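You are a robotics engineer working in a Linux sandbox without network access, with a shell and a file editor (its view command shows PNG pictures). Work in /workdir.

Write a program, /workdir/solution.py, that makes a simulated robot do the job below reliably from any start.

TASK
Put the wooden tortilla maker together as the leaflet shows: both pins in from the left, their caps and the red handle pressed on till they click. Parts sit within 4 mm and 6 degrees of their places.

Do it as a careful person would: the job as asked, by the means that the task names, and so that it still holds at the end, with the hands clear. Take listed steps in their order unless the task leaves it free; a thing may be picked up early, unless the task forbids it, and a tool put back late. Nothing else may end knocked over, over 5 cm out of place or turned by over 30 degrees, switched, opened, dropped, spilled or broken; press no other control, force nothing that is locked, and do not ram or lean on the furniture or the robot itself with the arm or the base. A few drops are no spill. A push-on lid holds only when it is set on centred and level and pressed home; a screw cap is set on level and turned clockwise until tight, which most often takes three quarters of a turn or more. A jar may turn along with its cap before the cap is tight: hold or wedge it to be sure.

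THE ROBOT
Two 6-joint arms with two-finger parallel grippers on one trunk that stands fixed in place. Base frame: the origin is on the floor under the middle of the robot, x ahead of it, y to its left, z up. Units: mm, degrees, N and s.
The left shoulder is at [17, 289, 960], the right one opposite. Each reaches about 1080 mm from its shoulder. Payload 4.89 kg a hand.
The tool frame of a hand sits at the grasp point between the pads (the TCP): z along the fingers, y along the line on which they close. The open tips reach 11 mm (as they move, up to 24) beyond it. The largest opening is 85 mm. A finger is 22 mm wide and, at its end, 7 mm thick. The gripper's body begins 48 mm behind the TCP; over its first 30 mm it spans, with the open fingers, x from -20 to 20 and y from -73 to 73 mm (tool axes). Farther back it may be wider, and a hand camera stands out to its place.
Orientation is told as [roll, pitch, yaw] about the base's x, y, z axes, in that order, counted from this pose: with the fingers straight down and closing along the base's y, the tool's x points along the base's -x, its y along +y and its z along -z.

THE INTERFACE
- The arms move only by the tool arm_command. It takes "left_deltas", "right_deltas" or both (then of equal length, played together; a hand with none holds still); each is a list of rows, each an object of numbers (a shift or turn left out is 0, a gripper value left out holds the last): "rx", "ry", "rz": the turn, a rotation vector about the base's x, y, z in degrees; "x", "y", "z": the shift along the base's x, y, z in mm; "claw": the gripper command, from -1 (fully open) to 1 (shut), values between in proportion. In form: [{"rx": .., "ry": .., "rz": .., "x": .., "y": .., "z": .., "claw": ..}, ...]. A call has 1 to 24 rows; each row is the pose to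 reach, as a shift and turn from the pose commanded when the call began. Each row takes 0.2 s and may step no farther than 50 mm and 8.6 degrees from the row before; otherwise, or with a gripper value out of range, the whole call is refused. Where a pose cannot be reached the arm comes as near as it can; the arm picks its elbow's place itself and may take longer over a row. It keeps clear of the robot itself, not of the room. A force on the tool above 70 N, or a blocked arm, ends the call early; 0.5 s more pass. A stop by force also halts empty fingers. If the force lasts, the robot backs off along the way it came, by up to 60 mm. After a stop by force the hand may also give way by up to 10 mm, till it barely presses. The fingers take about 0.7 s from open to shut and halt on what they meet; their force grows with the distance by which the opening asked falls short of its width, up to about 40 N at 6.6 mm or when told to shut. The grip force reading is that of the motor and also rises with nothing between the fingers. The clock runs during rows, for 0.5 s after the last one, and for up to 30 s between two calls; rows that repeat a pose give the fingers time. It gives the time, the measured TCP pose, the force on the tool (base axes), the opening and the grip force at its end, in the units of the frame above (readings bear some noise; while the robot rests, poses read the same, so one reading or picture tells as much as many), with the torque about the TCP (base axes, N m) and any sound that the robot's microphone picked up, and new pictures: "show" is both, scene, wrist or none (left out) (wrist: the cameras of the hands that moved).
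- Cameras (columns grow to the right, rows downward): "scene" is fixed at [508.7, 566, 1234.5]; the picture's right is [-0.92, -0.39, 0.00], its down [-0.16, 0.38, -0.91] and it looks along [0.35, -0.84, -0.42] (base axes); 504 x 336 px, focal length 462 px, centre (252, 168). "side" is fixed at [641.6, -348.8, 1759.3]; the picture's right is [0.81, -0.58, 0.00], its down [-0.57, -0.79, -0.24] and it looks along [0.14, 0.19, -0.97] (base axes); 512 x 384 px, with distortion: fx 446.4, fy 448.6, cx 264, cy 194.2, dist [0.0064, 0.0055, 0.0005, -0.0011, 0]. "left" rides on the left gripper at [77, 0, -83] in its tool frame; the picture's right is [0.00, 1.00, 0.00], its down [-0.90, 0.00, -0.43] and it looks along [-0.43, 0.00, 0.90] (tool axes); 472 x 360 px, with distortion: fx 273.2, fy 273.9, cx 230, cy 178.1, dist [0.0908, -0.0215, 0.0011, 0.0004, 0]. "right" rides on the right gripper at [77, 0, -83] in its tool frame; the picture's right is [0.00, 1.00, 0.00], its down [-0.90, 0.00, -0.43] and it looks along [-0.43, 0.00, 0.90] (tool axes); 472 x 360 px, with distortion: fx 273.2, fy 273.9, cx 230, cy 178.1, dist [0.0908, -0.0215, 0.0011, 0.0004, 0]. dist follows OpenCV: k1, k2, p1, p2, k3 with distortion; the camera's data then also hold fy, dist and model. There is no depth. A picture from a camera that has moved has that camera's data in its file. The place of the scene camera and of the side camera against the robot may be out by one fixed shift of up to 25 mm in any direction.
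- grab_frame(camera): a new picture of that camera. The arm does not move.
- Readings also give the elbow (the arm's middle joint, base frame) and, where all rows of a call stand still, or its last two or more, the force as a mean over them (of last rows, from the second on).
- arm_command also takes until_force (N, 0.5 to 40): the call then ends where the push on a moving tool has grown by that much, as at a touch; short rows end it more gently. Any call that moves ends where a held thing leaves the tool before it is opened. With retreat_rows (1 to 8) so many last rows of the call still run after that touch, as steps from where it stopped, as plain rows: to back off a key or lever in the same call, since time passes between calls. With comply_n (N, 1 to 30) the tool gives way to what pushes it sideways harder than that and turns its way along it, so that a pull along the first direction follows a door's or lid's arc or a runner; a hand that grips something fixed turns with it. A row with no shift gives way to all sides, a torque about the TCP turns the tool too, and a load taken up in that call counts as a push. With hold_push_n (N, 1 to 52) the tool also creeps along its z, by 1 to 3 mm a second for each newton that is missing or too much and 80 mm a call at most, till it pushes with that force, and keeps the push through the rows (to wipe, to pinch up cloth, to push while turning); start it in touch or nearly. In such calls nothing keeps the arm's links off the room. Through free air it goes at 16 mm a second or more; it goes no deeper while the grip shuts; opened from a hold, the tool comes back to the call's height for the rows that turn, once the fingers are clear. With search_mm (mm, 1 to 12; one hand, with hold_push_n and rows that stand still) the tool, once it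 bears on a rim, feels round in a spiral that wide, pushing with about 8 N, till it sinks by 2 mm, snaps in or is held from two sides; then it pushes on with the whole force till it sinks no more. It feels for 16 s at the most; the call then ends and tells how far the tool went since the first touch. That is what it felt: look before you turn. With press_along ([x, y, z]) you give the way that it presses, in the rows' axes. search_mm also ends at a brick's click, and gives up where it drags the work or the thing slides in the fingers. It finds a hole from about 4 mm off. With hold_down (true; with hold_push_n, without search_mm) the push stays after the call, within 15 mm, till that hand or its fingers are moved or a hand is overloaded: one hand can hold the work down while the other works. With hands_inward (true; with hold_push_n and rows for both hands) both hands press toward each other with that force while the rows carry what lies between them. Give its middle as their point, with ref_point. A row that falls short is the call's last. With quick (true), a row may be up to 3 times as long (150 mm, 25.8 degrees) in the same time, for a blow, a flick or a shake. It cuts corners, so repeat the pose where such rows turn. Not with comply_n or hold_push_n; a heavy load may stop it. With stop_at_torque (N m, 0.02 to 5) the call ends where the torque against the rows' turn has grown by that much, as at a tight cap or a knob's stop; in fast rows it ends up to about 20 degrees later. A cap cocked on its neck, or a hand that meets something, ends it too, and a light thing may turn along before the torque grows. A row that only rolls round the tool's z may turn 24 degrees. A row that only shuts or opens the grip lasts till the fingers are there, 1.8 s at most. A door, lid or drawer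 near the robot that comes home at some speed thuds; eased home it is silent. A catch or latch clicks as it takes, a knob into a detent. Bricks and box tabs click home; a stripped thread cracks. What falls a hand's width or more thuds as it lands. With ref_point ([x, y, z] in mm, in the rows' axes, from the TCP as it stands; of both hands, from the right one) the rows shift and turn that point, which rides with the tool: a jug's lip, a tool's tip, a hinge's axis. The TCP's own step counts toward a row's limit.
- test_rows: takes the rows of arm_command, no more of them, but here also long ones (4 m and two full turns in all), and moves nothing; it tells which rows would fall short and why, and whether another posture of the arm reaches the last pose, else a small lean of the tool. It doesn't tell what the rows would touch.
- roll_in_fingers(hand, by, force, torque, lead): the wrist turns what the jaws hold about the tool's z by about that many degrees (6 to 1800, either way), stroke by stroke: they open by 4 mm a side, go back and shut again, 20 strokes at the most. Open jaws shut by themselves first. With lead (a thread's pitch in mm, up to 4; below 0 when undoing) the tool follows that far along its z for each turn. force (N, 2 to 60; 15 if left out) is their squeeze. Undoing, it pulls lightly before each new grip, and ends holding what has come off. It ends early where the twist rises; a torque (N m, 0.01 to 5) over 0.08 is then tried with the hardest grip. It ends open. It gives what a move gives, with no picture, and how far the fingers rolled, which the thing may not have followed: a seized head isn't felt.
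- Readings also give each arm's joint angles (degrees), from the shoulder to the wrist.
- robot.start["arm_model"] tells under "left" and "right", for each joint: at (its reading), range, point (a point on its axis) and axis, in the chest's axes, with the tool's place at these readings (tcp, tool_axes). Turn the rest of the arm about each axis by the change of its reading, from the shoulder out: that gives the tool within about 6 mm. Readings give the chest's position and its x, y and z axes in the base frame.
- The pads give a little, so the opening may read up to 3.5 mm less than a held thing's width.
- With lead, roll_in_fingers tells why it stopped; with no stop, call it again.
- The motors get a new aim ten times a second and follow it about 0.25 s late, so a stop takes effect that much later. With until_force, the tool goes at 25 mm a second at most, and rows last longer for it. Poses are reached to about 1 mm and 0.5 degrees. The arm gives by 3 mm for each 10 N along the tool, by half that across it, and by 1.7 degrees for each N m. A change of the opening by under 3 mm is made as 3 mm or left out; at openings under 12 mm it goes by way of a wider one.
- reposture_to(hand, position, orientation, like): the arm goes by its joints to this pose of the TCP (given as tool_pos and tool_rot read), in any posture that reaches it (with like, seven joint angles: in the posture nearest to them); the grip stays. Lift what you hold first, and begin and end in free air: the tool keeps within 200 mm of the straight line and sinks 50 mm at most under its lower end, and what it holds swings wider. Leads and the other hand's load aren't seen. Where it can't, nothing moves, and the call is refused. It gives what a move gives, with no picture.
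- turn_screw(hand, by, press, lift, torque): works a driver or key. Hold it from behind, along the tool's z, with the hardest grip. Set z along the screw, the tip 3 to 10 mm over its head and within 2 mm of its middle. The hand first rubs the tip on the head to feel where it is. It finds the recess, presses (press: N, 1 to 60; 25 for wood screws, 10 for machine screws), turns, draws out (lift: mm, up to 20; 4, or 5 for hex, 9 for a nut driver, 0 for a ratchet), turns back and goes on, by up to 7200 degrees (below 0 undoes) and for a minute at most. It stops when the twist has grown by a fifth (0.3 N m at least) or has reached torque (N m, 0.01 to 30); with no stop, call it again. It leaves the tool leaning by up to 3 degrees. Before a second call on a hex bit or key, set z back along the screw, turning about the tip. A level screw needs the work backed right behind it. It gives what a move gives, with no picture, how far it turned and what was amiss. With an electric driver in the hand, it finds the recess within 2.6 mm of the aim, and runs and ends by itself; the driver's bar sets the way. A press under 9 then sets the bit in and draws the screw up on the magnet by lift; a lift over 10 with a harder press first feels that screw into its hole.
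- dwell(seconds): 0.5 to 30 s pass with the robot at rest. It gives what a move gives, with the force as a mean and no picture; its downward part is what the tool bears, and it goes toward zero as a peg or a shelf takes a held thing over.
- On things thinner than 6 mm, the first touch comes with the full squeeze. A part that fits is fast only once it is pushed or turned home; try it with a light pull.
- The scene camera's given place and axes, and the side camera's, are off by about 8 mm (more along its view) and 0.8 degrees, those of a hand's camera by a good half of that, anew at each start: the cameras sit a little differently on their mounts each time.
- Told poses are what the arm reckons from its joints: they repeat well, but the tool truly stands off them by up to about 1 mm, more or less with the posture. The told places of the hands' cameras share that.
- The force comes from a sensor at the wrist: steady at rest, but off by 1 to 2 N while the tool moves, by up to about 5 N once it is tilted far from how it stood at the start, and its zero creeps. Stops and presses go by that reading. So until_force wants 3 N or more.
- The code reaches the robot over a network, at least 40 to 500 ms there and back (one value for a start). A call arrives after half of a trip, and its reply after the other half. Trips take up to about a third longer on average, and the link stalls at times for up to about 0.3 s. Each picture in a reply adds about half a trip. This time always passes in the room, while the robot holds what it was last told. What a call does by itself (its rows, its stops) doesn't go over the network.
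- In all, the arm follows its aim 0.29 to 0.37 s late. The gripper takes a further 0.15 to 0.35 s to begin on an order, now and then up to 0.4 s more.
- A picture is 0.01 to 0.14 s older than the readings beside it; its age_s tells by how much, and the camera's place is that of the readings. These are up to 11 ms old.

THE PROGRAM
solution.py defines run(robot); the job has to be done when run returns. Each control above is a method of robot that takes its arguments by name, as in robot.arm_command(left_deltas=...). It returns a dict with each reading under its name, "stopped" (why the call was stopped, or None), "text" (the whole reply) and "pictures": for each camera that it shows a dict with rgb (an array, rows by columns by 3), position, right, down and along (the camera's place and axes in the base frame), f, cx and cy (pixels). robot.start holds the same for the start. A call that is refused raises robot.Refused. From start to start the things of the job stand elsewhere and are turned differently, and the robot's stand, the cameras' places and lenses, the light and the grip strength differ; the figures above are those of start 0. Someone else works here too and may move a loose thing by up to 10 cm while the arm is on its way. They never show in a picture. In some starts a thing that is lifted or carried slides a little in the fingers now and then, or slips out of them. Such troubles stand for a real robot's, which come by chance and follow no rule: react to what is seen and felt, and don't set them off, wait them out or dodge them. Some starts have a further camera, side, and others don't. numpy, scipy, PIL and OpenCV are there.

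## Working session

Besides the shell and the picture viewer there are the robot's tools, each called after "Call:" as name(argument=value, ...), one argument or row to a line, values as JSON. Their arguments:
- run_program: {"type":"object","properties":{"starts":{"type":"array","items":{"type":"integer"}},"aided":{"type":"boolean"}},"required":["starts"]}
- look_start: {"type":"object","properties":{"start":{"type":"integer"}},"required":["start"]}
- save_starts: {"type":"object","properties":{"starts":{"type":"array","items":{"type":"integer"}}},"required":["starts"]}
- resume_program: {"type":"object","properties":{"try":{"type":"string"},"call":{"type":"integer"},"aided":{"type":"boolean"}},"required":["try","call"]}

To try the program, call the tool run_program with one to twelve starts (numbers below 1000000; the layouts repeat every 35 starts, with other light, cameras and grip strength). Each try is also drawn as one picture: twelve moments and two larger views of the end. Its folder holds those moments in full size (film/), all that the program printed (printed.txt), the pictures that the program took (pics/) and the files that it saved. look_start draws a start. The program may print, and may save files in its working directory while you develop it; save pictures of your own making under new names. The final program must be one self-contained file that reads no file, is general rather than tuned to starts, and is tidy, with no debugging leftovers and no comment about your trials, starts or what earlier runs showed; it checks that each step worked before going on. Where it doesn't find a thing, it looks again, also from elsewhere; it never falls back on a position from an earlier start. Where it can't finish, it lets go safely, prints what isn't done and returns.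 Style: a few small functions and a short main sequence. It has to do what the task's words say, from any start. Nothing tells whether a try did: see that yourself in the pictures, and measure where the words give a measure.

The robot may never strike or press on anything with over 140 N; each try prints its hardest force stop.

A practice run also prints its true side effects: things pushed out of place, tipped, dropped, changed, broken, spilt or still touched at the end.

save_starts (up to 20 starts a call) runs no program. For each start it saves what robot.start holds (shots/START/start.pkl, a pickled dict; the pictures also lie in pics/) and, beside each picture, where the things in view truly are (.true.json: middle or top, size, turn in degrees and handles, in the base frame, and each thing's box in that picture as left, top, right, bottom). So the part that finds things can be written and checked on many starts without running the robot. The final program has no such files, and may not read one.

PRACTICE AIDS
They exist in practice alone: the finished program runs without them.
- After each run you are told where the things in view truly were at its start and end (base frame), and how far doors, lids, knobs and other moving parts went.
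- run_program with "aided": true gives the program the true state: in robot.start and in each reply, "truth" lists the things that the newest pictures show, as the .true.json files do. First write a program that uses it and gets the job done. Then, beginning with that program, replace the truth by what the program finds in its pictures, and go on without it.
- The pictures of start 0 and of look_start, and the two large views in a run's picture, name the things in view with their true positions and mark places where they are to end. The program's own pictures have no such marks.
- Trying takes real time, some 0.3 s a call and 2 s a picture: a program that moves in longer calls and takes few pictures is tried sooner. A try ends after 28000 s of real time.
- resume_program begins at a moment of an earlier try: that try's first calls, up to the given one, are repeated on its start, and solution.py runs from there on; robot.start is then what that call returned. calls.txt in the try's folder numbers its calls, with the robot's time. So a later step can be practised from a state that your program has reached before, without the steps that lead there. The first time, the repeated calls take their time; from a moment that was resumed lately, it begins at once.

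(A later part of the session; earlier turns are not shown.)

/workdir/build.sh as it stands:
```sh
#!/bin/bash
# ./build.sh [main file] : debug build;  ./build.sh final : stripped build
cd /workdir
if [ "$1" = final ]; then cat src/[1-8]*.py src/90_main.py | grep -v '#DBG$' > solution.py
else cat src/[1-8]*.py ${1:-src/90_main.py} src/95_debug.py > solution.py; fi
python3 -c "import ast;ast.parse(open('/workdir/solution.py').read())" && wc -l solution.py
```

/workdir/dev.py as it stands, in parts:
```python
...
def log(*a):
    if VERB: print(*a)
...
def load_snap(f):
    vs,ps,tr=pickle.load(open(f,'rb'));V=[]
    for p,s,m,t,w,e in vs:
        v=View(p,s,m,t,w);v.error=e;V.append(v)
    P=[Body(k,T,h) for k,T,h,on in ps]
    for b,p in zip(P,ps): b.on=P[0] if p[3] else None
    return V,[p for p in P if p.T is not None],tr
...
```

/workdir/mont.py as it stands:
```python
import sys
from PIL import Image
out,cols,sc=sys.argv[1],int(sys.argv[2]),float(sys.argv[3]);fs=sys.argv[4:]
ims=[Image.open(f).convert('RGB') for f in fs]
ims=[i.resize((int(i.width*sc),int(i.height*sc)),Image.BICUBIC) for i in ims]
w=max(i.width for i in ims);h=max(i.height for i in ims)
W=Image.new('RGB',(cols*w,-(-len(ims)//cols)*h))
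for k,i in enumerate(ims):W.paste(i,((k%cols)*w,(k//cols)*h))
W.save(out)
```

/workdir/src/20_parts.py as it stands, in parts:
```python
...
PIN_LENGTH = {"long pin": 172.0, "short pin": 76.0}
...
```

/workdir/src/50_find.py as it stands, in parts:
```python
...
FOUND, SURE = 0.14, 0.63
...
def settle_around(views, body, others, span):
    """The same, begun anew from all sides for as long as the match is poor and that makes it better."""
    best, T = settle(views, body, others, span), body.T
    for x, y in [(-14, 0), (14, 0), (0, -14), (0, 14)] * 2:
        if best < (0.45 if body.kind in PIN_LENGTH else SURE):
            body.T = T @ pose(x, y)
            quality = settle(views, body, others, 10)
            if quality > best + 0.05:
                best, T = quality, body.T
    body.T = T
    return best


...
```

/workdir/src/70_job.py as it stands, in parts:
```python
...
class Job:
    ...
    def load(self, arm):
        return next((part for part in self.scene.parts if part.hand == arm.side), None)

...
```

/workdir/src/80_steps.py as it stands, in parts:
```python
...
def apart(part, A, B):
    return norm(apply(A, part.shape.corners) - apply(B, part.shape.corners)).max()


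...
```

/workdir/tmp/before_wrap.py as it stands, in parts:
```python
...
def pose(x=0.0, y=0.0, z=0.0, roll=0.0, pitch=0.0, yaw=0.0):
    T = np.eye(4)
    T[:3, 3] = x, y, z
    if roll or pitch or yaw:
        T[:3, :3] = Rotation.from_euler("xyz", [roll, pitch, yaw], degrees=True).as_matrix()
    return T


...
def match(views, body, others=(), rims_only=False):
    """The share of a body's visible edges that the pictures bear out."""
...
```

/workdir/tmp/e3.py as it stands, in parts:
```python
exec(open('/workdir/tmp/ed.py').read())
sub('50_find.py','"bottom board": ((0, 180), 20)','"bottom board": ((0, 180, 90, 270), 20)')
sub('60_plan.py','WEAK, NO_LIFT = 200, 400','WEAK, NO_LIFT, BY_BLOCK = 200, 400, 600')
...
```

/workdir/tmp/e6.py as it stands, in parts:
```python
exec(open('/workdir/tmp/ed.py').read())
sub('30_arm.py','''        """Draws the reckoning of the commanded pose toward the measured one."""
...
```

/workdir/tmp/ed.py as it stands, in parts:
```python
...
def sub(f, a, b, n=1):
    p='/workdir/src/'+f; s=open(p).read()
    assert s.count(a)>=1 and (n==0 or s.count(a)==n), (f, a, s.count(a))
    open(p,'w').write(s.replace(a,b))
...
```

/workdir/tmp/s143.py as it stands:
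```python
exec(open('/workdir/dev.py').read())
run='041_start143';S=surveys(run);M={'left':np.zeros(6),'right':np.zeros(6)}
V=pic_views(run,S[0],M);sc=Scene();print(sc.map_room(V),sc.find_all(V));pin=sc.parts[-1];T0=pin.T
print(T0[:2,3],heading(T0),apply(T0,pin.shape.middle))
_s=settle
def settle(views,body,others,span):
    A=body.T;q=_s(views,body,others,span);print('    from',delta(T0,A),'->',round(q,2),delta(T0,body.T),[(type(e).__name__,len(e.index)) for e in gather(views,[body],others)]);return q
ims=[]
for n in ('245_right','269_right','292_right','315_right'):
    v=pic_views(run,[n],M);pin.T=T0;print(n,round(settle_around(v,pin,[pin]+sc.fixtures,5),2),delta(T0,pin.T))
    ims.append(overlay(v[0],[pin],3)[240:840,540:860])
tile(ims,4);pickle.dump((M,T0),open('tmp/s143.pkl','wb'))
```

View /workdir/tmp/a.png

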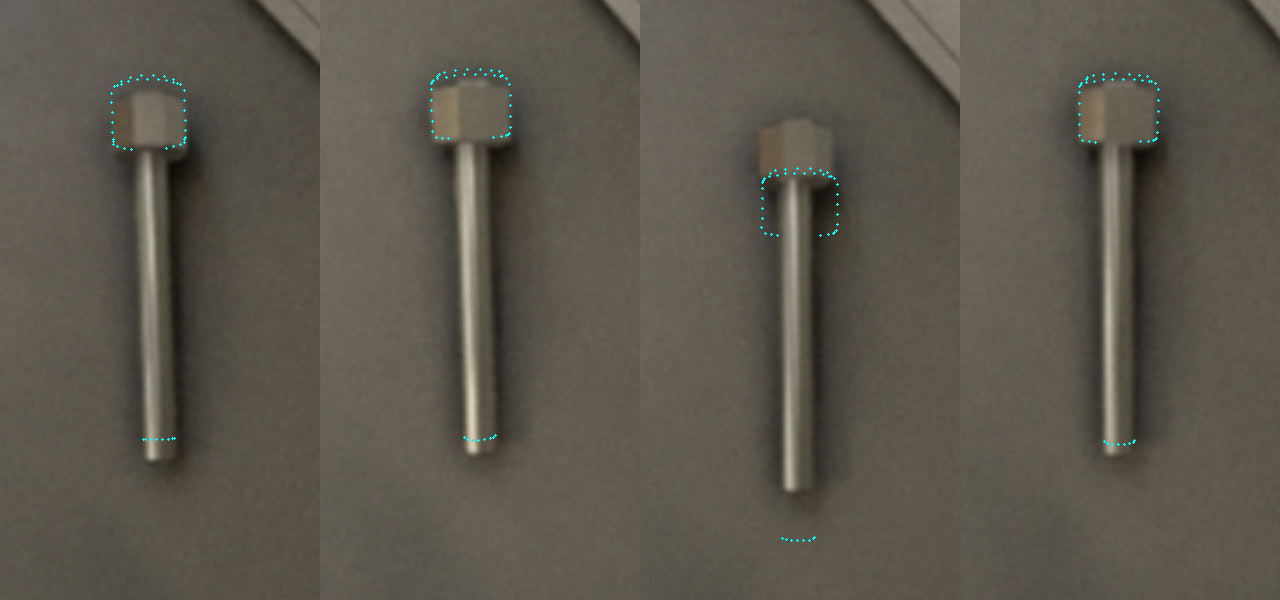

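```bash
cd /workdir && cat > tmp/ph.py <<'E'
exec(open('/workdir/dev.py').read())
import re
def around2(views, body, others, span):
    best, T = settle(views, body, others, span), body.T
    restarts = [(x, y, SURE) for x, y in [(-14, 0), (14, 0), (0, -14), (0, 14)] * 2]
    if body.kind in PIN_LENGTH:
        restarts = [(x, 0, SURE) for x in (-3.5, 3.5) * 2] + [(x, y, 0.4) for x, y, _ in restarts]
    for x, y, enough in restarts:
        if best < enough:
            body.T = T @ pose(x, y)
            quality = settle(views, body, others, 10)
            if quality > best + 0.05:
                best, T = quality, body.T
    body.T = T
    return best
R=[]
for d in sorted(glob.glob('runs/03[4-8]_start*')+glob.glob('runs/040_start*'))[int(sys.argv[1])::2]:
    H=re.findall(r'\] hover (.*?) (\d\.\d+) \((\S+)',open(d+'/log.txt').read())
    for (k,q,dx),f in zip(H,sorted(glob.glob(d+'/s*_hover.pkl'))):
        if 'pin' not in k or float(q)<0.22 or abs(float(dx))>10: continue
        V,P,tr=load_snap(f);b=next(p for p in P if p.kind==k)
        around2(V,b,P,5);T=b.T;row=[]
        for x in (0,-3,3,-5,5,-25,25,-50,50):
            for fn in (settle_around,around2):
                b.T=S=T@pose(x,0.7);qq=fn(V,b,P,5)
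                row.append((qq<0.22 or apart(b,S,b.T)>10,apart(b,T,b.T)))
        R.append(row)
np.save(f'tmp/ph{sys.argv[1]}.npy',np.array(R,float))
E
export OMP_NUM_THREADS=1; python3 tmp/ph.py 0 & python3 tmp/ph.py 1; wait; python3 - <<'E'
import numpy as np
R=np.r_[np.load('/workdir/tmp/ph0.npy'),np.load('/workdir/tmp/ph1.npy')];print(len(R));R=R.reshape(len(R),9,2,2)
for i,x in enumerate((0,-3,3,-5,5,-25,25,-50,50)):
    print(x,*[f"{n}: rejected {int(R[:,i,j,0].sum())} accepted>2mm {int(((R[:,i,j,0]==0)&(R[:,i,j,1]>2)).sum())} |" for j,n in enumerate(('old','new'))])
E
```

```text
Still running in the background as job /tmp/bash_jobs.1000/4e9aa8b5c4ba (pid 13957).Traceback (most recent call last):
  File "/workdir/tmp/ph.py", line 18, in <module>
    H=re.findall(r'\] hover (.*?) (\d\.\d+) \((\S+)',open(d+'/log.txt').read())
                                                     ~~~~^^^^^^^^^^^^^^
FileNotFoundError: [Errno 2] No such file or directory: 'runs/035_start84/log.txt'
```

```bash
cd /workdir; J=/tmp/bash_jobs.1000/4e9aa8b5c4ba; cat $J/rc $J/stdout 2>/dev/null; ls tmp/ph*.npy; pgrep -af ph.py
```

```text
1
tmp/ph1.npy
```

```bash
cd /workdir && python3 - <<'E'
import numpy as np
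R=np.load('/workdir/tmp/ph1.npy');print(len(R));R=R.reshape(len(R),9,2,2)
for i,x in enumerate((0,-3,3,-5,5,-25,25,-50,50)):
    print(x,*[f"{n}: rejected {int(R[:,i,j,0].sum())} accepted>2mm {int(((R[:,i,j,0]==0)&(R[:,i,j,1]>2)).sum())} |" for j,n in enumerate(('old','new'))])
E
```

```text
86
0 old: rejected 0 accepted>2mm 1 | new: rejected 0 accepted>2mm 1 |
-3 old: rejected 2 accepted>2mm 72 | new: rejected 0 accepted>2mm 14 |
3 old: rejected 4 accepted>2mm 39 | new: rejected 0 accepted>2mm 11 |
-5 old: rejected 11 accepted>2mm 75 | new: rejected 0 accepted>2mm 26 |
5 old: rejected 11 accepted>2mm 72 | new: rejected 0 accepted>2mm 22 |
-25 old: rejected 52 accepted>2mm 34 | new: rejected 47 accepted>2mm 39 |
25 old: rejected 30 accepted>2mm 56 | new: rejected 27 accepted>2mm 59 |
-50 old: rejected 16 accepted>2mm 70 | new: rejected 16 accepted>2mm 70 |
50 old: rejected 23 accepted>2mm 63 | new: rejected 22 accepted>2mm 64 |
```

```bash
cd /workdir && python3 - <<'E'
exec(open('tmp/ed.py').read())
sub('50_find.py','''    for x, y in [(-14, 0), (14, 0), (0, -14), (0, 14)] * 2:
        if best < (0.45 if body.kind in PIN_LENGTH else SURE):
''','''    restarts = [(x, y, SURE) for x, y in [(-14, 0), (14, 0), (0, -14), (0, 14)] * 2]
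    if body.kind in PIN_LENGTH:
        restarts = [(x, 0, SURE) for x in (-3.5, 3.5) * 2] + [(x, y, 0.45) for x, y, _ in restarts]
    for x, y, enough in restarts:
        if best < enough:
''',1)
E
python3 tmp/s143.py | grep _right; ls runs/041_start147/pics | grep png | head -62 | sed 's/.png//' | tr '\n' ' '
```

```text
245_right 0.67 (4.1 -1.4 0.3 | -0.1 0.0 1.0)
269_right 0.57 (3.9 -1.2 0.3 | -0.1 0.0 0.9)
292_right 0.57 (4.0 -0.8 0.3 | -0.0 -0.0 0.6)
315_right 0.48 (1.9 -0.9 0.1 | -0.1 0.0 0.9)
000_left 000_right 000_scene 000_side 004_right 006_right 009_right 011_right 014_right 018_left 020_left 023_left 028_right 039_right 042_right 045_right 047_right 050_right 054_left 056_left 059_left 063_right 072_left 072_right 075_left 075_right 083_left 086_left 097_right 099_right 101_right 103_right 106_right 109_left 112_left 114_left 119_right 129_left 129_right 131_left 131_right 138_left 138_right 141_left 150_left 150_right 152_left 152_right 178_right 182_right 185_right 194_left 194_right 196_left 196_right 224_right 232_left 232_right 235_left 235_right 242_left 242_right 
```

```bash
cd /workdir/runs/041_start147/pics && python3 /workdir/mont.py /workdir/tmp/a.png 3 0.9 028_right.png 063_right.png 075_left.png 075_right.png 131_left.png 131_right.png; sed -n '62,76p' ../calls.txt | tr '\n' ';'; grep -o '"along": [^]]*]' 028_right.json 063_right.json 119_right.json
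```

```text
62 185.3 s arm_command;63 190.3 s arm_command;64 191.6 s arm_command;65 194.9 s arm_command;66 196.1 s arm_command;67 202.6 s arm_command;68 208.4 s arm_command;69 209.5 s arm_command;70 212.1 s arm_command;71 213.5 s arm_command;72 215.4 s arm_command;73 218.0 s arm_command;74 219.8 s arm_command;75 221.0 s arm_command;76 223.6 s arm_command;028_right.json:"along": [0.9096, -0.0142, -0.4152]
063_right.json:"along": [0.7114, -0.0101, -0.7027]
119_right.json:"along": [-0.0962, 0.006, -0.9953]
```

View /workdir/tmp/a.png

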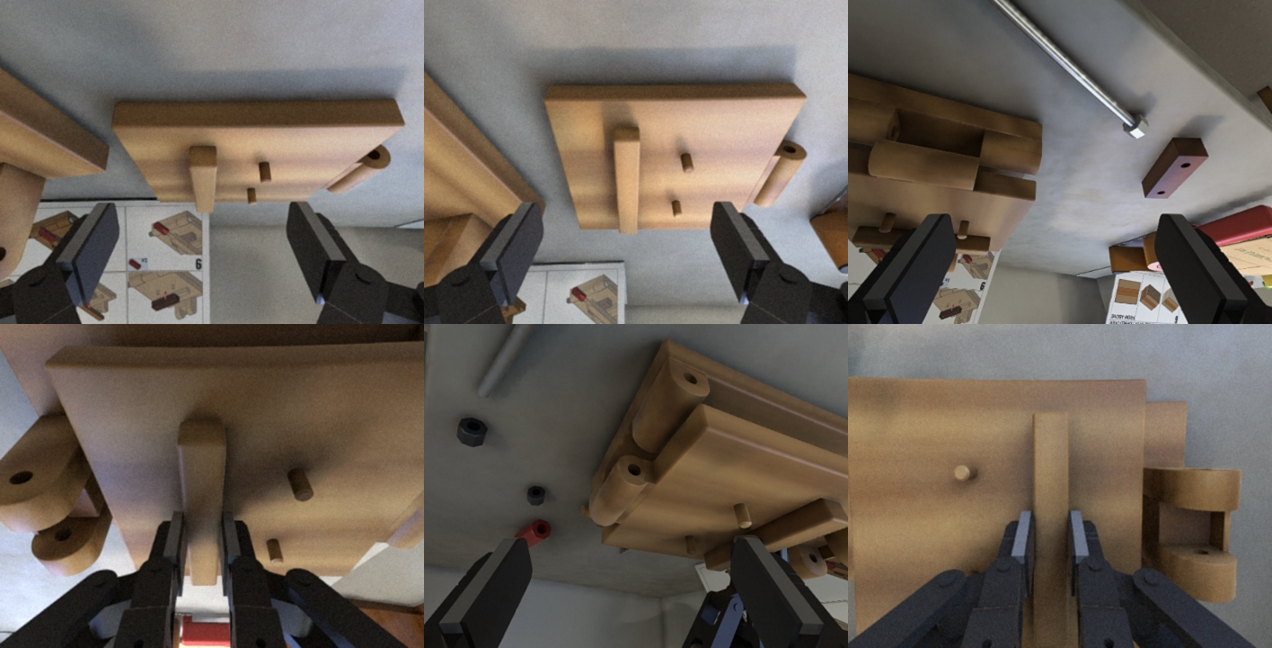

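```bash
cd /workdir && python3 - <<'E'
import glob,re,collections,numpy as np
from scipy.spatial.transform import Rotation as R
S=collections.defaultdict(lambda:[0,0,0,[]])
for f in sorted(glob.glob('runs/0[234]*/log.txt')):
    if int(f[5:8])<25: continue
    for blk in re.split(r'(?=\] plan )',open(f).read()):
        m=re.match(r'\] plan top board \w+ \((\S+) (\S+) (\S+) \| (\S+) (\S+) (\S+)\)',blk)
        if not m or 'gripped' not in blk or 'dragged' in blk: continue
        v=list(map(float,m.groups()));tilt=round(np.degrees(np.arccos(min(1,R.from_rotvec(v[3:],degrees=True).as_matrix()[2,2]))),-1)
        s=S[('bar' if v[0]>110 else 'dowels',int(tilt))];s[0]+=1
        if 'left the tool' in blk: s[1]+=1;s[3].append(f[5:-8])
        elif re.search('does not (go|sit|come)|has slipped',blk): s[2]+=1
for k in sorted(S): print(k,'lifts, drops, other trouble:',S[k])
E
```

```text
('bar', 0) lifts, drops, other trouble: [15, 2, 0, ['025_start55', '026_start61']]
('bar', 10) lifts, drops, other trouble: [31, 1, 0, ['037_start97']]
('bar', 20) lifts, drops, other trouble: [15, 0, 0, []]
('bar', 30) lifts, drops, other trouble: [16, 4, 0, ['034_start80', '034_start80', '037_start109', '037_start109']]
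('bar', 40) lifts, drops, other trouble: [14, 0, 0, []]
('dowels', 0) lifts, drops, other trouble: [6, 0, 0, []]
('dowels', 10) lifts, drops, other trouble: [24, 1, 0, ['026_start46']]
('dowels', 20) lifts, drops, other trouble: [32, 2, 0, ['030_start76', '030_start85']]
('dowels', 30) lifts, drops, other trouble: [7, 0, 2, []]
('dowels', 40) lifts, drops, other trouble: [4, 0, 0, []]
```

```bash
cd /workdir && ./build.sh final && diff tmp/final_041.py solution.py; cp solution.py tmp/final_042.py; cp -r src tmp/src_run042
```

```text
1980 solution.py
884,885c884,888
<     for x, y in [(-14, 0), (14, 0), (0, -14), (0, 14)] * 2:
<         if best < (0.45 if body.kind in PIN_LENGTH else SURE):
---
>     restarts = [(x, y, SURE) for x, y in [(-14, 0), (14, 0), (0, -14), (0, 14)] * 2]
>     if body.kind in PIN_LENGTH:
>         restarts = [(x, 0, SURE) for x in (-3.5, 3.5) * 2] + [(x, y, 0.45) for x, y, _ in restarts]
>     for x, y, enough in restarts:
>         if best < enough:
```

Call:
run_program(
  starts=[148,149,150,151,152,153,154,155,156,157,158,159],
)

```text
start 148: the program ran to its end; ended at 892 s after 364 calls; force stops 0; side effects: none; picture: runs/042_start148/film.png
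truly, at the start (base frame, mm): bottom board middle [849.0, -210.0, 788.0], turned -103.0 degrees; top board middle [831.0, 13.0, 757.0], turned -98.0 degrees; pressure block middle [652.0, 63.0, 751.0], turned 82.0 degrees; wooden lever middle [875.0, -362.0, 752.0], turned -101.0 degrees; long pin middle [657.0, -139.0, 747.0], turned 77.0 degrees; short pin middle [906.0, -488.0, 747.0], turned 101.0 degrees; pin cap middle [677.0, -344.0, 749.0], turned -175.0 degrees; pin cap middle [745.0, -470.0, 749.0], turned 180.0 degrees; lever handle middle [700.0, -411.0, 754.0], turned -149.0 degrees; red tape gun middle [816.0, 214.0, 769.0], turned 10.0 degrees
truly, at the end (base frame, mm): bottom board middle [803.0, -199.0, 788.0], turned -91.0 degrees; top board middle [785.0, -199.0, 782.0], turned -91.0 degrees; pressure block middle [783.0, -199.0, 795.0], turned 89.0 degrees; wooden lever middle [798.0, -199.0, 819.0], turned -92.0 degrees; long pin middle [703.0, -195.0, 777.0], turned -1.0 degrees; short pin middle [897.0, -200.0, 819.0], turned -1.0 degrees; pin cap middle [701.0, -285.0, 777.0], turned -1.0 degrees; pin cap middle [897.0, -242.0, 819.0], turned -2.0 degrees; lever handle middle [681.0, -195.0, 819.0], turned 74.0 degrees; brown carton back bottom flap middle [692.0, 443.0, 751.0], turned to 0.0 degrees (shut 90.0, open 0.0); brown carton back wall middle [782.0, 443.0, 751.0], turned to 178.0 degrees (shut 90.0, open 0.0); red tape gun middle [816.0, 214.0, 769.0], turned 10.0 degrees
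truly, parts that move: brown carton right bottom flap turns from 90 (shut) to 0 (open) degrees: -0 at the start, -0 to -0 on the way, -0 at the end; brown carton back bottom flap turns from 90 (shut) to 0 (open) degrees: 0 at the start, 0 to 0 on the way, 0 at the end; brown carton right wall turns from 90 (shut) to 0 (open) degrees: 2 at the start, 2 to 2 on the way, 2 at the end; brown carton back wall turns from 90 (shut) to 0 (open) degrees: 178 at the start, 178 to 178 on the way, 178 at the end; brown carton right top flap turns from 90 (shut) to 0 (open) degrees: -0 at the start, -0 to -0 on the way, -0 at the end; brown carton back top flap turns from 90 (shut) to 0 (open) degrees: 0 at the start, 0 to 0 on the way, 0 at the end; brown carton front bottom flap turns from 90 (shut) to 0 (open) degrees: 0 at the start, 0 to 0 on the way, 0 at the end
An attempt has failed: the block has slipped out of the fingers.
An attempt has failed: the block is no longer where it was.
An attempt has failed: the block has slipped out of the fingers.
The tortilla maker is put together.

start 149: the program ran to its end; ended at 770 s after 314 calls; force stops 0; side effects: none; picture: runs/042_start149/film.png
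truly, at the start (base frame, mm): bottom board middle [907.0, -283.0, 788.0], turned -90.0 degrees; top board middle [900.0, -71.0, 757.0], turned -89.0 degrees; pressure block middle [688.0, -101.0, 751.0], turned 14.0 degrees; wooden lever middle [910.0, -434.0, 752.0], turned -88.0 degrees; long pin middle [766.0, -321.0, 747.0], turned 91.0 degrees; short pin middle [902.0, -528.0, 747.0], turned 86.0 degrees; pin cap middle [683.0, -335.0, 749.0], turned 166.0 degrees; pin cap middle [859.0, -564.0, 749.0], turned 148.0 degrees; lever handle middle [748.0, -531.0, 754.0], turned 147.0 degrees; red tape gun middle [816.0, 114.0, 769.0], turned 10.0 degrees
truly, at the end (base frame, mm): bottom board middle [803.0, -203.0, 788.0], turned -90.0 degrees; top board middle [785.0, -204.0, 782.0], turned -90.0 degrees; pressure block middle [783.0, -205.0, 795.0], turned -90.0 degrees; wooden lever middle [798.0, -204.0, 819.0], turned -90.0 degrees; long pin middle [703.0, -203.0, 777.0], turned 0.0 degrees; short pin middle [898.0, -202.0, 819.0], turned 0.0 degrees; pin cap middle [704.0, -293.0, 777.0], turned 0.0 degrees; pin cap middle [898.0, -244.0, 819.0], turned -178.0 degrees; lever handle middle [681.0, -205.0, 819.0], turned -75.0 degrees; brown carton back bottom flap middle [692.0, 342.0, 751.0], turned to 0.0 degrees (shut 90.0, open 0.0); brown carton right bottom flap middle [696.0, 305.0, 744.0], turned to -0.0 degrees (shut 90.0, open 0.0); brown carton front bottom flap middle [692.0, 497.0, 742.0], turned to 0.0 degrees (shut 90.0, open 0.0); brown carton back wall middle [782.0, 342.0, 751.0], turned to 178.0 degrees (shut 90.0, open 0.0); brown carton right wall middle [782.0, 304.0, 744.0], turned to 2.0 degrees (shut 90.0, open 0.0); brown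 carton left bottom flap middle [696.0, 535.0, 748.0], turned to 0.0 degrees (shut 90.0, open 0.0); brown carton left wall middle [782.0, 535.0, 748.0], turned to 2.0 degrees (shut 90.0, open 0.0)
truly, parts that move: brown carton back bottom flap turns from 90 (shut) to 0 (open) degrees: 0 at the start, 0 to 0 on the way, 0 at the end; brown carton right bottom flap turns from 90 (shut) to 0 (open) degrees: -0 at the start, -0 to -0 on the way, -0 at the end; brown carton front bottom flap turns from 90 (shut) to 0 (open) degrees: 0 at the start, 0 to 0 on the way, 0 at the end; brown carton back wall turns from 90 (shut) to 0 (open) degrees: 178 at the start, 178 to 178 on the way, 178 at the end; brown carton right wall turns from 90 (shut) to 0 (open) degrees: 2 at the start, 2 to 2 on the way, 2 at the end; brown carton left bottom flap turns from 90 (shut) to 0 (open) degrees: 0 at the start, 0 to 0 on the way, 0 at the end; brown carton left wall turns from 90 (shut) to 0 (open) degrees: 2 at the start, 2 to 2 on the way, 2 at the end; brown carton right top flap turns from 90 (shut) to 0 (open) degrees: -0 at the start, -0 to -0 on the way, -0 at the end
The tortilla maker is put together.

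start 150: the program ran to its end; ended at 749 s after 303 calls; force stops 0; side effects: none; picture: runs/042_start150/film.png
truly, at the start (base frame, mm): bottom board middle [913.0, -291.0, 788.0], turned -88.0 degrees; top board middle [972.0, -57.0, 757.0], turned -24.0 degrees; pressure block middle [735.0, -17.0, 751.0], turned -173.0 degrees; wooden lever middle [938.0, -415.0, 752.0], turned -88.0 degrees; long pin middle [682.0, -301.0, 747.0], turned 92.0 degrees; short pin middle [988.0, -541.0, 747.0], turned 66.0 degrees; pin cap middle [738.0, -440.0, 749.0], turned 160.0 degrees; pin cap middle [881.0, -492.0, 749.0], turned -168.0 degrees; lever handle middle [760.0, -527.0, 754.0], turned -160.0 degrees; red tape gun middle [866.0, 164.0, 769.0], turned 10.0 degrees
truly, at the end (base frame, mm): bottom board middle [828.0, -167.0, 788.0], turned -91.0 degrees; top board middle [810.0, -167.0, 782.0], turned -91.0 degrees; pressure block middle [808.0, -168.0, 795.0], turned 89.0 degrees; wooden lever middle [823.0, -167.0, 819.0], turned -91.0 degrees; long pin middle [728.0, -164.0, 777.0], turned 179.0 degrees; short pin middle [923.0, -167.0, 819.0], turned -2.0 degrees; pin cap middle [726.0, -254.0, 777.0], turned 179.0 degrees; pin cap middle [922.0, -209.0, 819.0], turned 179.0 degrees; lever handle middle [706.0, -165.0, 819.0], turned -33.0 degrees; brown carton back bottom flap middle [742.0, 392.0, 751.0], turned to 0.0 degrees (shut 90.0, open 0.0); brown carton right bottom flap middle [746.0, 355.0, 744.0], turned to -0.0 degrees (shut 90.0, open 0.0); brown carton back wall middle [832.0, 392.0, 751.0], turned to 178.0 degrees (shut 90.0, open 0.0); brown carton right wall middle [832.0, 354.0, 744.0], turned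 to 2.0 degrees (shut 90.0, open 0.0)
truly, parts that move: brown carton back bottom flap turns from 90 (shut) to 0 (open) degrees: 0 at the start, 0 to 0 on the way, 0 at the end; brown carton right bottom flap turns from 90 (shut) to 0 (open) degrees: -0 at the start, -0 to -0 on the way, -0 at the end; brown carton back wall turns from 90 (shut) to 0 (open) degrees: 178 at the start, 178 to 178 on the way, 178 at the end; brown carton right wall turns from 90 (shut) to 0 (open) degrees: 2 at the start, 2 to 2 on the way, 2 at the end; brown carton right top flap turns from 90 (shut) to 0 (open) degrees: -0 at the start, -0 to -0 on the way, -0 at the end; brown carton back top flap turns from 90 (shut) to 0 (open) degrees: 0 at the start, 0 to 0 on the way, 0 at the end
The tortilla maker is put together.

start 151: the program ran to its end; ended at 805 s after 323 calls; force stops 0; side effects: none; picture: runs/042_start151/film.png
truly, at the start (base frame, mm): bottom board middle [842.0, -268.0, 788.0], turned -100.0 degrees; top board middle [892.0, -63.0, 757.0], turned -83.0 degrees; pressure block middle [751.0, -81.0, 751.0], turned -85.0 degrees; wooden lever middle [849.0, -416.0, 752.0], turned -97.0 degrees; long pin middle [668.0, -239.0, 747.0], turned 79.0 degrees; short pin middle [874.0, -538.0, 747.0], turned 104.0 degrees; pin cap middle [688.0, -395.0, 749.0], turned 161.0 degrees; pin cap middle [791.0, -538.0, 749.0], turned 163.0 degrees; lever handle middle [662.0, -467.0, 754.0], turned -153.0 degrees; red tape gun middle [816.0, 164.0, 769.0], turned 10.0 degrees
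truly, at the end (base frame, mm): bottom board middle [783.0, -223.0, 788.0], turned -92.0 degrees; top board middle [765.0, -221.0, 782.0], turned -92.0 degrees; pressure block middle [762.0, -221.0, 795.0], turned 88.0 degrees; wooden lever middle [777.0, -223.0, 819.0], turned -92.0 degrees; long pin middle [682.0, -218.0, 777.0], turned 178.0 degrees; short pin middle [877.0, -225.0, 819.0], turned -2.0 degrees; pin cap middle [679.0, -308.0, 777.0], turned 178.0 degrees; pin cap middle [876.0, -267.0, 819.0], turned 178.0 degrees; lever handle middle [660.0, -219.0, 819.0], turned -82.0 degrees; red tape gun middle [816.0, 164.0, 769.0], turned 10.0 degrees
truly, parts that move: brown carton back bottom flap turns from 90 (shut) to 0 (open) degrees: 0 at the start, 0 to 0 on the way, 0 at the end; brown carton right bottom flap turns from 90 (shut) to 0 (open) degrees: -0 at the start, -0 to -0 on the way, -0 at the end; brown carton back wall turns from 90 (shut) to 0 (open) degrees: 178 at the start, 178 to 178 on the way, 178 at the end; brown carton right wall turns from 90 (shut) to 0 (open) degrees: 2 at the start, 2 to 2 on the way, 2 at the end; brown carton right top flap turns from 90 (shut) to 0 (open) degrees: -0 at the start, -0 to -0 on the way, -0 at the end; brown carton front bottom flap turns from 90 (shut) to 0 (open) degrees: 0 at the start, 0 to 0 on the way, 0 at the end; brown carton left bottom flap turns from 90 (shut) to 0 (open) degrees: 0 at the start, 0 to 0 on the way, 0 at the end; brown carton back top flap turns from 90 (shut) to 0 (open) degrees: 0 at the start, 0 to 0 on the way, 0 at the end
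An attempt has failed: the block has slipped out of the fingers.
The tortilla maker is put together.

start 152: the program ran to its end; ended at 913 s after 331 calls; force stops 0; side effects: none; picture: runs/042_start152/film.png
truly, at the start (base frame, mm): bottom board middle [913.0, -228.0, 788.0], turned -81.0 degrees; top board middle [989.0, -11.0, 757.0], turned -86.0 degrees; pressure block middle [738.0, 29.0, 751.0], turned -126.0 degrees; wooden lever middle [907.0, -368.0, 752.0], turned -91.0 degrees; long pin middle [745.0, -189.0, 747.0], turned 92.0 degrees; short pin middle [962.0, -488.0, 747.0], turned 67.0 degrees; pin cap middle [798.0, -409.0, 749.0], turned 154.0 degrees; pin cap middle [854.0, -410.0, 749.0], turned -159.0 degrees; lever handle middle [725.0, -407.0, 754.0], turned -147.0 degrees
truly, at the end (base frame, mm): bottom board middle [834.0, -146.0, 788.0], turned -90.0 degrees; top board middle [816.0, -147.0, 782.0], turned -90.0 degrees; pressure block middle [813.0, -147.0, 795.0], turned -90.0 degrees; wooden lever middle [829.0, -146.0, 819.0], turned -91.0 degrees; long pin middle [733.0, -145.0, 777.0], turned 180.0 degrees; short pin middle [928.0, -146.0, 819.0], turned -1.0 degrees; pin cap middle [928.0, -188.0, 819.0], turned 180.0 degrees; pin cap middle [733.0, -235.0, 777.0], turned 180.0 degrees; lever handle middle [711.0, -145.0, 819.0], turned 75.0 degrees; brown carton right bottom flap middle [746.0, 405.0, 744.0], turned to -0.0 degrees (shut 90.0, open 0.0); brown carton back bottom flap middle [742.0, 443.0, 751.0], turned to 0.0 degrees (shut 90.0, open 0.0); brown carton right wall middle [832.0, 405.0, 744.0], turned to 2.0 degrees (shut 90.0, open 0.0); brown carton back wall middle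 [832.0, 443.0, 751.0], turned to 178.0 degrees (shut 90.0, open 0.0)
truly, parts that move: brown carton right bottom flap turns from 90 (shut) to 0 (open) degrees: -0 at the start, -0 to -0 on the way, -0 at the end; brown carton back bottom flap turns from 90 (shut) to 0 (open) degrees: 0 at the start, 0 to 0 on the way, 0 at the end; brown carton right wall turns from 90 (shut) to 0 (open) degrees: 2 at the start, 2 to 2 on the way, 2 at the end; brown carton back wall turns from 90 (shut) to 0 (open) degrees: 178 at the start, 178 to 178 on the way, 178 at the end; brown carton right top flap turns from 90 (shut) to 0 (open) degrees: -0 at the start, -0 to -0 on the way, -0 at the end; brown carton back top flap turns from 90 (shut) to 0 (open) degrees: 0 at the start, 0 to 0 on the way, 0 at the end
An attempt has failed: the block has slipped out of the fingers.
The tortilla maker is put together.

start 153: the program ran to its end; ended at 928 s after 326 calls; force stops 0; side effects: none; picture: runs/042_start153/film.png
truly, at the start (base frame, mm): bottom board middle [890.0, -240.0, 788.0], turned -90.0 degrees; top board middle [903.0, -16.0, 757.0], turned 173.0 degrees; pressure block middle [749.0, 24.0, 751.0], turned -94.0 degrees; wooden lever middle [823.0, -369.0, 752.0], turned -83.0 degrees; long pin middle [709.0, -155.0, 747.0], turned 76.0 degrees; short pin middle [929.0, -466.0, 747.0], turned 109.0 degrees; pin cap middle [682.0, -409.0, 749.0], turned 155.0 degrees; pin cap middle [742.0, -436.0, 749.0], turned 173.0 degrees; lever handle middle [744.0, -504.0, 754.0], turned 156.0 degrees
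truly, at the end (base frame, mm): bottom board middle [804.0, -207.0, 788.0], turned -91.0 degrees; top board middle [786.0, -207.0, 782.0], turned -91.0 degrees; pressure block middle [784.0, -207.0, 795.0], turned -91.0 degrees; wooden lever middle [799.0, -207.0, 819.0], turned -91.0 degrees; long pin middle [704.0, -205.0, 777.0], turned -1.0 degrees; short pin middle [899.0, -206.0, 819.0], turned -1.0 degrees; pin cap middle [898.0, -248.0, 819.0], turned 180.0 degrees; pin cap middle [703.0, -295.0, 777.0], turned 0.0 degrees; lever handle middle [682.0, -206.0, 819.0], turned -89.0 degrees; brown carton right wall middle [782.0, 405.0, 744.0], turned to 2.0 degrees (shut 90.0, open 0.0); brown carton back wall middle [782.0, 443.0, 751.0], turned to 178.0 degrees (shut 90.0, open 0.0); red tape gun middle [816.0, 214.0, 769.0], turned 10.0 degrees
truly, parts that move: brown carton right bottom flap turns from 90 (shut) to 0 (open) degrees: -0 at the start, -0 to -0 on the way, -0 at the end; brown carton back bottom flap turns from 90 (shut) to 0 (open) degrees: 0 at the start, 0 to 0 on the way, 0 at the end; brown carton right wall turns from 90 (shut) to 0 (open) degrees: 2 at the start, 2 to 2 on the way, 2 at the end; brown carton back wall turns from 90 (shut) to 0 (open) degrees: 178 at the start, 178 to 178 on the way, 178 at the end; brown carton right top flap turns from 90 (shut) to 0 (open) degrees: -0 at the start, -0 to -0 on the way, -0 at the end; brown carton back top flap turns from 90 (shut) to 0 (open) degrees: 0 at the start, 0 to 0 on the way, 0 at the end; brown carton front bottom flap turns from 90 (shut) to 0 (open) degrees: 0 at the start, 0 to 0 on the way, 0 at the end
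An attempt has failed: the block has slipped out of the fingers.
The tortilla maker is put together.

start 154: the program ran to its end; ended at 708 s after 291 calls; force stops 0; side effects: none; picture: runs/042_start154/film.png
truly, at the start (base frame, mm): bottom board middle [876.0, -245.0, 788.0], turned -90.0 degrees; top board middle [959.0, -20.0, 757.0], turned -109.0 degrees; pressure block middle [722.0, -34.0, 751.0], turned 144.0 degrees; wooden lever middle [882.0, -375.0, 752.0], turned -90.0 degrees; long pin middle [705.0, -190.0, 747.0], turned 89.0 degrees; short pin middle [1037.0, -469.0, 747.0], turned 89.0 degrees; pin cap middle [682.0, -315.0, 749.0], turned 155.0 degrees; pin cap middle [780.0, -458.0, 749.0], turned 154.0 degrees; lever handle middle [716.0, -437.0, 754.0], turned 162.0 degrees
truly, at the end (base frame, mm): bottom board middle [832.0, -146.0, 788.0], turned -90.0 degrees; top board middle [814.0, -147.0, 782.0], turned -90.0 degrees; pressure block middle [811.0, -147.0, 795.0], turned 90.0 degrees; wooden lever middle [826.0, -147.0, 819.0], turned -90.0 degrees; long pin middle [731.0, -145.0, 777.0], turned 0.0 degrees; short pin middle [926.0, -145.0, 819.0], turned 0.0 degrees; pin cap middle [731.0, -235.0, 777.0], turned 179.0 degrees; pin cap middle [926.0, -187.0, 819.0], turned -2.0 degrees; lever handle middle [709.0, -146.0, 819.0], turned -61.0 degrees; brown carton right bottom flap middle [746.0, 405.0, 744.0], turned to -0.0 degrees (shut 90.0, open 0.0); brown carton back bottom flap middle [742.0, 443.0, 751.0], turned to 0.0 degrees (shut 90.0, open 0.0); brown carton right wall middle [832.0, 405.0, 744.0], turned to 2.0 degrees (shut 90.0, open 0.0); brown carton back wall middle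 [832.0, 443.0, 751.0], turned to 178.0 degrees (shut 90.0, open 0.0)
truly, parts that move: brown carton right bottom flap turns from 90 (shut) to 0 (open) degrees: -0 at the start, -0 to -0 on the way, -0 at the end; brown carton back bottom flap turns from 90 (shut) to 0 (open) degrees: 0 at the start, 0 to 0 on the way, 0 at the end; brown carton right wall turns from 90 (shut) to 0 (open) degrees: 2 at the start, 2 to 2 on the way, 2 at the end; brown carton back wall turns from 90 (shut) to 0 (open) degrees: 178 at the start, 178 to 178 on the way, 178 at the end; brown carton right top flap turns from 90 (shut) to 0 (open) degrees: -0 at the start, -0 to -0 on the way, -0 at the end; brown carton back top flap turns from 90 (shut) to 0 (open) degrees: 0 at the start, 0 to 0 on the way, 0 at the end
The tortilla maker is put together.

start 155: the program ran to its end; ended at 828 s after 327 calls; force stops 0; side effects: none; picture: runs/042_start155/film.png
truly, at the start (base frame, mm): bottom board middle [906.0, -216.0, 788.0], turned 110.0 degrees; top board middle [929.0, 11.0, 757.0], turned -83.0 degrees; pressure block middle [724.0, 50.0, 751.0], turned 146.0 degrees; wooden lever middle [879.0, -376.0, 752.0], turned -87.0 degrees; long pin middle [726.0, -171.0, 747.0], turned 91.0 degrees; short pin middle [972.0, -456.0, 747.0], turned 118.0 degrees; pin cap middle [796.0, -460.0, 749.0], turned -167.0 degrees; pin cap middle [858.0, -480.0, 749.0], turned -175.0 degrees; lever handle middle [812.0, -519.0, 754.0], turned 170.0 degrees; red tape gun middle [866.0, 214.0, 769.0], turned 10.0 degrees; brown carton right bottom flap middle [746.0, 405.0, 744.0], turned to -0.0 degrees (shut 90.0, open 0.0)
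truly, at the end (base frame, mm): bottom board middle [853.0, -127.0, 788.0], turned -91.0 degrees; top board middle [834.0, -127.0, 782.0], turned -91.0 degrees; pressure block middle [832.0, -127.0, 795.0], turned 89.0 degrees; wooden lever middle [847.0, -127.0, 819.0], turned -91.0 degrees; long pin middle [752.0, -125.0, 777.0], turned -1.0 degrees; short pin middle [947.0, -127.0, 819.0], turned -1.0 degrees; pin cap middle [751.0, -215.0, 777.0], turned -1.0 degrees; pin cap middle [946.0, -169.0, 819.0], turned -1.0 degrees; lever handle middle [730.0, -126.0, 819.0], turned 30.0 degrees; brown carton back bottom flap middle [742.0, 443.0, 751.0], turned to 0.0 degrees (shut 90.0, open 0.0); brown carton right wall middle [832.0, 405.0, 744.0], turned to 2.0 degrees (shut 90.0, open 0.0); brown carton back wall middle [832.0, 443.0, 751.0], turned to 178.0 degrees (shut 90.0, open 0.0)
truly, parts that move: brown carton right bottom flap turns from 90 (shut) to 0 (open) degrees: -0 at the start, -0 to -0 on the way, -0 at the end; brown carton back bottom flap turns from 90 (shut) to 0 (open) degrees: 0 at the start, 0 to 0 on the way, 0 at the end; brown carton right wall turns from 90 (shut) to 0 (open) degrees: 2 at the start, 2 to 2 on the way, 2 at the end; brown carton back wall turns from 90 (shut) to 0 (open) degrees: 178 at the start, 178 to 178 on the way, 178 at the end; brown carton right top flap turns from 90 (shut) to 0 (open) degrees: -0 at the start, -0 to -0 on the way, -0 at the end; brown carton back top flap turns from 90 (shut) to 0 (open) degrees: 0 at the start, 0 to 0 on the way, 0 at the end
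The tortilla maker is put together.

start 156: the program ran to its end; ended at 847 s after 305 calls; force stops 0; side effects: none; picture: runs/042_start156/film.png
truly, at the start (base frame, mm): bottom board middle [914.0, -249.0, 788.0], turned -80.0 degrees; top board middle [984.0, -45.0, 757.0], turned -96.0 degrees; pressure block middle [794.0, -83.0, 751.0], turned 79.0 degrees; wooden lever middle [898.0, -387.0, 752.0], turned -95.0 degrees; long pin middle [706.0, -209.0, 747.0], turned 99.0 degrees; short pin middle [1026.0, -472.0, 747.0], turned 108.0 degrees; pin cap middle [811.0, -494.0, 749.0], turned 132.0 degrees; pin cap middle [881.0, -506.0, 749.0], turned -165.0 degrees; lever handle middle [727.0, -519.0, 754.0], turned 172.0 degrees
truly, at the end (base frame, mm): bottom board middle [831.0, -146.0, 788.0], turned -91.0 degrees; top board middle [813.0, -146.0, 782.0], turned -91.0 degrees; pressure block middle [811.0, -146.0, 795.0], turned -91.0 degrees; wooden lever middle [826.0, -146.0, 819.0], turned -91.0 degrees; long pin middle [731.0, -143.0, 777.0], turned 179.0 degrees; short pin middle [926.0, -147.0, 819.0], turned -1.0 degrees; pin cap middle [729.0, -233.0, 777.0], turned 179.0 degrees; pin cap middle [925.0, -189.0, 819.0], turned 179.0 degrees; lever handle middle [709.0, -143.0, 819.0], turned 75.0 degrees
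truly, parts that move: brown carton back bottom flap turns from 90 (shut) to 0 (open) degrees: 0 at the start, 0 to 0 on the way, 0 at the end; brown carton right bottom flap turns from 90 (shut) to 0 (open) degrees: -0 at the start, -0 to -0 on the way, -0 at the end; brown carton back wall turns from 90 (shut) to 0 (open) degrees: 178 at the start, 178 to 178 on the way, 178 at the end; brown carton right wall turns from 90 (shut) to 0 (open) degrees: 2 at the start, 2 to 2 on the way, 2 at the end; brown carton front bottom flap turns from 90 (shut) to 0 (open) degrees: 0 at the start, 0 to 0 on the way, 0 at the end; brown carton left bottom flap turns from 90 (shut) to 0 (open) degrees: 0 at the start, 0 to 0 on the way, 0 at the end; brown carton right top flap turns from 90 (shut) to 0 (open) degrees: -0 at the start, -0 to -0 on the way, -0 at the end; brown carton back top flap turns from 90 (shut) to 0 (open) degrees: 0 at the start, 0 to 0 on the way, 0 at the end
The tortilla maker is put together.

start 157: the program ran to its end; ended at 761 s after 286 calls; force stops 0; side effects: none; picture: runs/042_start157/film.png
truly, at the start (base frame, mm): bottom board middle [941.0, -215.0, 788.0], turned -82.0 degrees; top board middle [921.0, 3.0, 757.0], turned -101.0 degrees; pressure block middle [724.0, 54.0, 751.0], turned -21.0 degrees; wooden lever middle [915.0, -377.0, 752.0], turned -92.0 degrees; long pin middle [780.0, -149.0, 747.0], turned 87.0 degrees; short pin middle [917.0, -463.0, 747.0], turned 86.0 degrees; pin cap middle [697.0, -232.0, 749.0], turned -178.0 degrees; pin cap middle [982.0, -472.0, 749.0], turned 134.0 degrees; lever handle middle [820.0, -507.0, 754.0], turned -158.0 degrees; red tape gun middle [866.0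, 214.0, 769.0], turned 10.0 degrees; brown carton right bottom flap middle [746.0, 405.0, 744.0], turned to -0.0 degrees (shut 90.0, open 0.0); brown carton back bottom flap middle [742.0, 443.0, 751.0], turned to 0.0 degrees (shut 90.0, open 0.0)
truly, at the end (base frame, mm): bottom board middle [851.0, -122.0, 788.0], turned -90.0 degrees; top board middle [833.0, -123.0, 782.0], turned -90.0 degrees; pressure block middle [831.0, -123.0, 795.0], turned -90.0 degrees; wooden lever middle [846.0, -122.0, 819.0], turned -90.0 degrees; long pin middle [751.0, -122.0, 777.0], turned -179.0 degrees; short pin middle [945.0, -120.0, 819.0], turned 0.0 degrees; pin cap middle [752.0, -212.0, 777.0], turned 1.0 degrees; pin cap middle [946.0, -162.0, 819.0], turned 0.0 degrees; lever handle middle [729.0, -123.0, 819.0], turned -89.0 degrees; brown carton right bottom flap middle [746.0, 405.0, 744.0], turned to -0.0 degrees (shut 90.0, open 0.0); brown carton back bottom flap middle [742.0, 443.0, 751.0], turned to 0.0 degrees (shut 90.0, open 0.0); brown carton right wall middle [832.0, 405.0, 744.0], turned to 2.0 degrees (shut 90.0, open 0.0); brown carton back wall middle [832.0, 443.0, 751.0], turned to 178.0 degrees (shut 90.0, open 0.0)
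truly, parts that move: brown carton right bottom flap turns from 90 (shut) to 0 (open) degrees: -0 at the start, -0 to -0 on the way, -0 at the end; brown carton back bottom flap turns from 90 (shut) to 0 (open) degrees: 0 at the start, 0 to 0 on the way, 0 at the end; brown carton right wall turns from 90 (shut) to 0 (open) degrees: 2 at the start, 2 to 2 on the way, 2 at the end; brown carton back wall turns from 90 (shut) to 0 (open) degrees: 178 at the start, 178 to 178 on the way, 178 at the end; brown carton right top flap turns from 90 (shut) to 0 (open) degrees: -0 at the start, -0 to -0 on the way, -0 at the end; brown carton back top flap turns from 90 (shut) to 0 (open) degrees: 0 at the start, 0 to 0 on the way, 0 at the end
The tortilla maker is put together.

start 158: the program ran to its end; ended at 749 s after 301 calls; force stops 0; side effects: none; picture: runs/042_start158/film.png
truly, at the start (base frame, mm): bottom board middle [896.0, -239.0, 788.0], turned -96.0 degrees; top board middle [969.0, -34.0, 757.0], turned 1.0 degrees; pressure block middle [725.0, 56.0, 751.0], turned 94.0 degrees; wooden lever middle [897.0, -360.0, 752.0], turned -90.0 degrees; long pin middle [716.0, -157.0, 747.0], turned 78.0 degrees; short pin middle [907.0, -445.0, 747.0], turned 94.0 degrees; pin cap middle [712.0, -314.0, 749.0], turned -176.0 degrees; pin cap middle [965.0, -456.0, 749.0], turned -161.0 degrees; lever handle middle [739.0, -480.0, 754.0], turned 172.0 degrees; red tape gun middle [866.0, 214.0, 769.0], turned 10.0 degrees; brown carton right bottom flap middle [746.0, 405.0, 744.0], turned to -0.0 degrees (shut 90.0, open 0.0)
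truly, at the end (base frame, mm): bottom board middle [830.0, -139.0, 788.0], turned -91.0 degrees; top board middle [812.0, -139.0, 782.0], turned -91.0 degrees; pressure block middle [810.0, -139.0, 795.0], turned 89.0 degrees; wooden lever middle [825.0, -139.0, 819.0], turned -91.0 degrees; long pin middle [730.0, -136.0, 777.0], turned 179.0 degrees; short pin middle [925.0, -139.0, 819.0], turned -1.0 degrees; pin cap middle [729.0, -226.0, 777.0], turned 179.0 degrees; pin cap middle [924.0, -181.0, 819.0], turned -1.0 degrees; lever handle middle [708.0, -138.0, 819.0], turned -90.0 degrees; brown carton right bottom flap middle [746.0, 405.0, 744.0], turned to -0.0 degrees (shut 90.0, open 0.0); brown carton back bottom flap middle [742.0, 442.0, 751.0], turned to 0.0 degrees (shut 90.0, open 0.0); brown carton right wall middle [832.0, 404.0, 744.0], turned to 2.0 degrees (shut 90.0, open 0.0); brown carton back wall middle [832.0, 442.0, 751.0], turned to 178.0 degrees (shut 90.0, open 0.0)
truly, parts that move: brown carton right bottom flap turns from 90 (shut) to 0 (open) degrees: -0 at the start, -0 to -0 on the way, -0 at the end; brown carton back bottom flap turns from 90 (shut) to 0 (open) degrees: 0 at the start, 0 to 0 on the way, 0 at the end; brown carton right wall turns from 90 (shut) to 0 (open) degrees: 2 at the start, 2 to 2 on the way, 2 at the end; brown carton back wall turns from 90 (shut) to 0 (open) degrees: 178 at the start, 178 to 178 on the way, 178 at the end; brown carton right top flap turns from 90 (shut) to 0 (open) degrees: -0 at the start, -0 to -0 on the way, -0 at the end; brown carton back top flap turns from 90 (shut) to 0 (open) degrees: 0 at the start, 0 to 0 on the way, 0 at the end
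The tortilla maker is put together.

start 159: the program ran to its end; ended at 713 s after 294 calls; force stops 0; side effects: none; picture: runs/042_start159/film.png
truly, at the start (base frame, mm): bottom board middle [843.0, -295.0, 788.0], turned -88.0 degrees; top board middle [887.0, -73.0, 757.0], turned 95.0 degrees; pressure block middle [708.0, -14.0, 751.0], turned 81.0 degrees; wooden lever middle [882.0, -428.0, 752.0], turned -90.0 degrees; long pin middle [688.0, -261.0, 747.0], turned 97.0 degrees; short pin middle [892.0, -522.0, 747.0], turned 96.0 degrees; pin cap middle [706.0, -417.0, 749.0], turned 169.0 degrees; pin cap middle [815.0, -485.0, 749.0], turned 136.0 degrees; lever handle middle [813.0, -558.0, 754.0], turned 168.0 degrees
truly, at the end (base frame, mm): bottom board middle [785.0, -226.0, 788.0], turned -91.0 degrees; top board middle [767.0, -227.0, 782.0], turned -91.0 degrees; pressure block middle [765.0, -227.0, 795.0], turned -91.0 degrees; wooden lever middle [780.0, -226.0, 819.0], turned -91.0 degrees; long pin middle [685.0, -224.0, 777.0], turned -1.0 degrees; short pin middle [880.0, -226.0, 819.0], turned -1.0 degrees; pin cap middle [684.0, -314.0, 777.0], turned 177.0 degrees; pin cap middle [879.0, -268.0, 819.0], turned 180.0 degrees; lever handle middle [663.0, -224.0, 819.0], turned -79.0 degrees; brown carton back bottom flap middle [692.0, 393.0, 751.0], turned to 0.0 degrees (shut 90.0, open 0.0); brown carton right bottom flap middle [696.0, 355.0, 744.0], turned to -0.0 degrees (shut 90.0, open 0.0); brown carton back wall middle [782.0, 393.0, 751.0], turned to 178.0 degrees (shut 90.0, open 0.0); brown carton right wall middle [782.0, 355.0, 744.0], turned to 2.0 degrees (shut 90.0, open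 0.0); red tape gun middle [816.0, 164.0, 769.0], turned 10.0 degrees; brown carton right top flap middle [868.0, 355.0, 744.0], turned to -0.0 degrees (shut 90.0, open 0.0)
truly, parts that move: brown carton back bottom flap turns from 90 (shut) to 0 (open) degrees: 0 at the start, 0 to 0 on the way, 0 at the end; brown carton right bottom flap turns from 90 (shut) to 0 (open) degrees: -0 at the start, -0 to -0 on the way, -0 at the end; brown carton back wall turns from 90 (shut) to 0 (open) degrees: 178 at the start, 178 to 178 on the way, 178 at the end; brown carton right wall turns from 90 (shut) to 0 (open) degrees: 2 at the start, 2 to 2 on the way, 2 at the end; brown carton right top flap turns from 90 (shut) to 0 (open) degrees: -0 at the start, -0 to -0 on the way, -0 at the end; brown carton left bottom flap turns from 90 (shut) to 0 (open) degrees: 0 at the start, 0 to 0 on the way, 0 at the end; brown carton back top flap turns from 90 (shut) to 0 (open) degrees: 0 at the start, 0 to 0 on the way, 0 at the end
The tortilla maker is put together.
```

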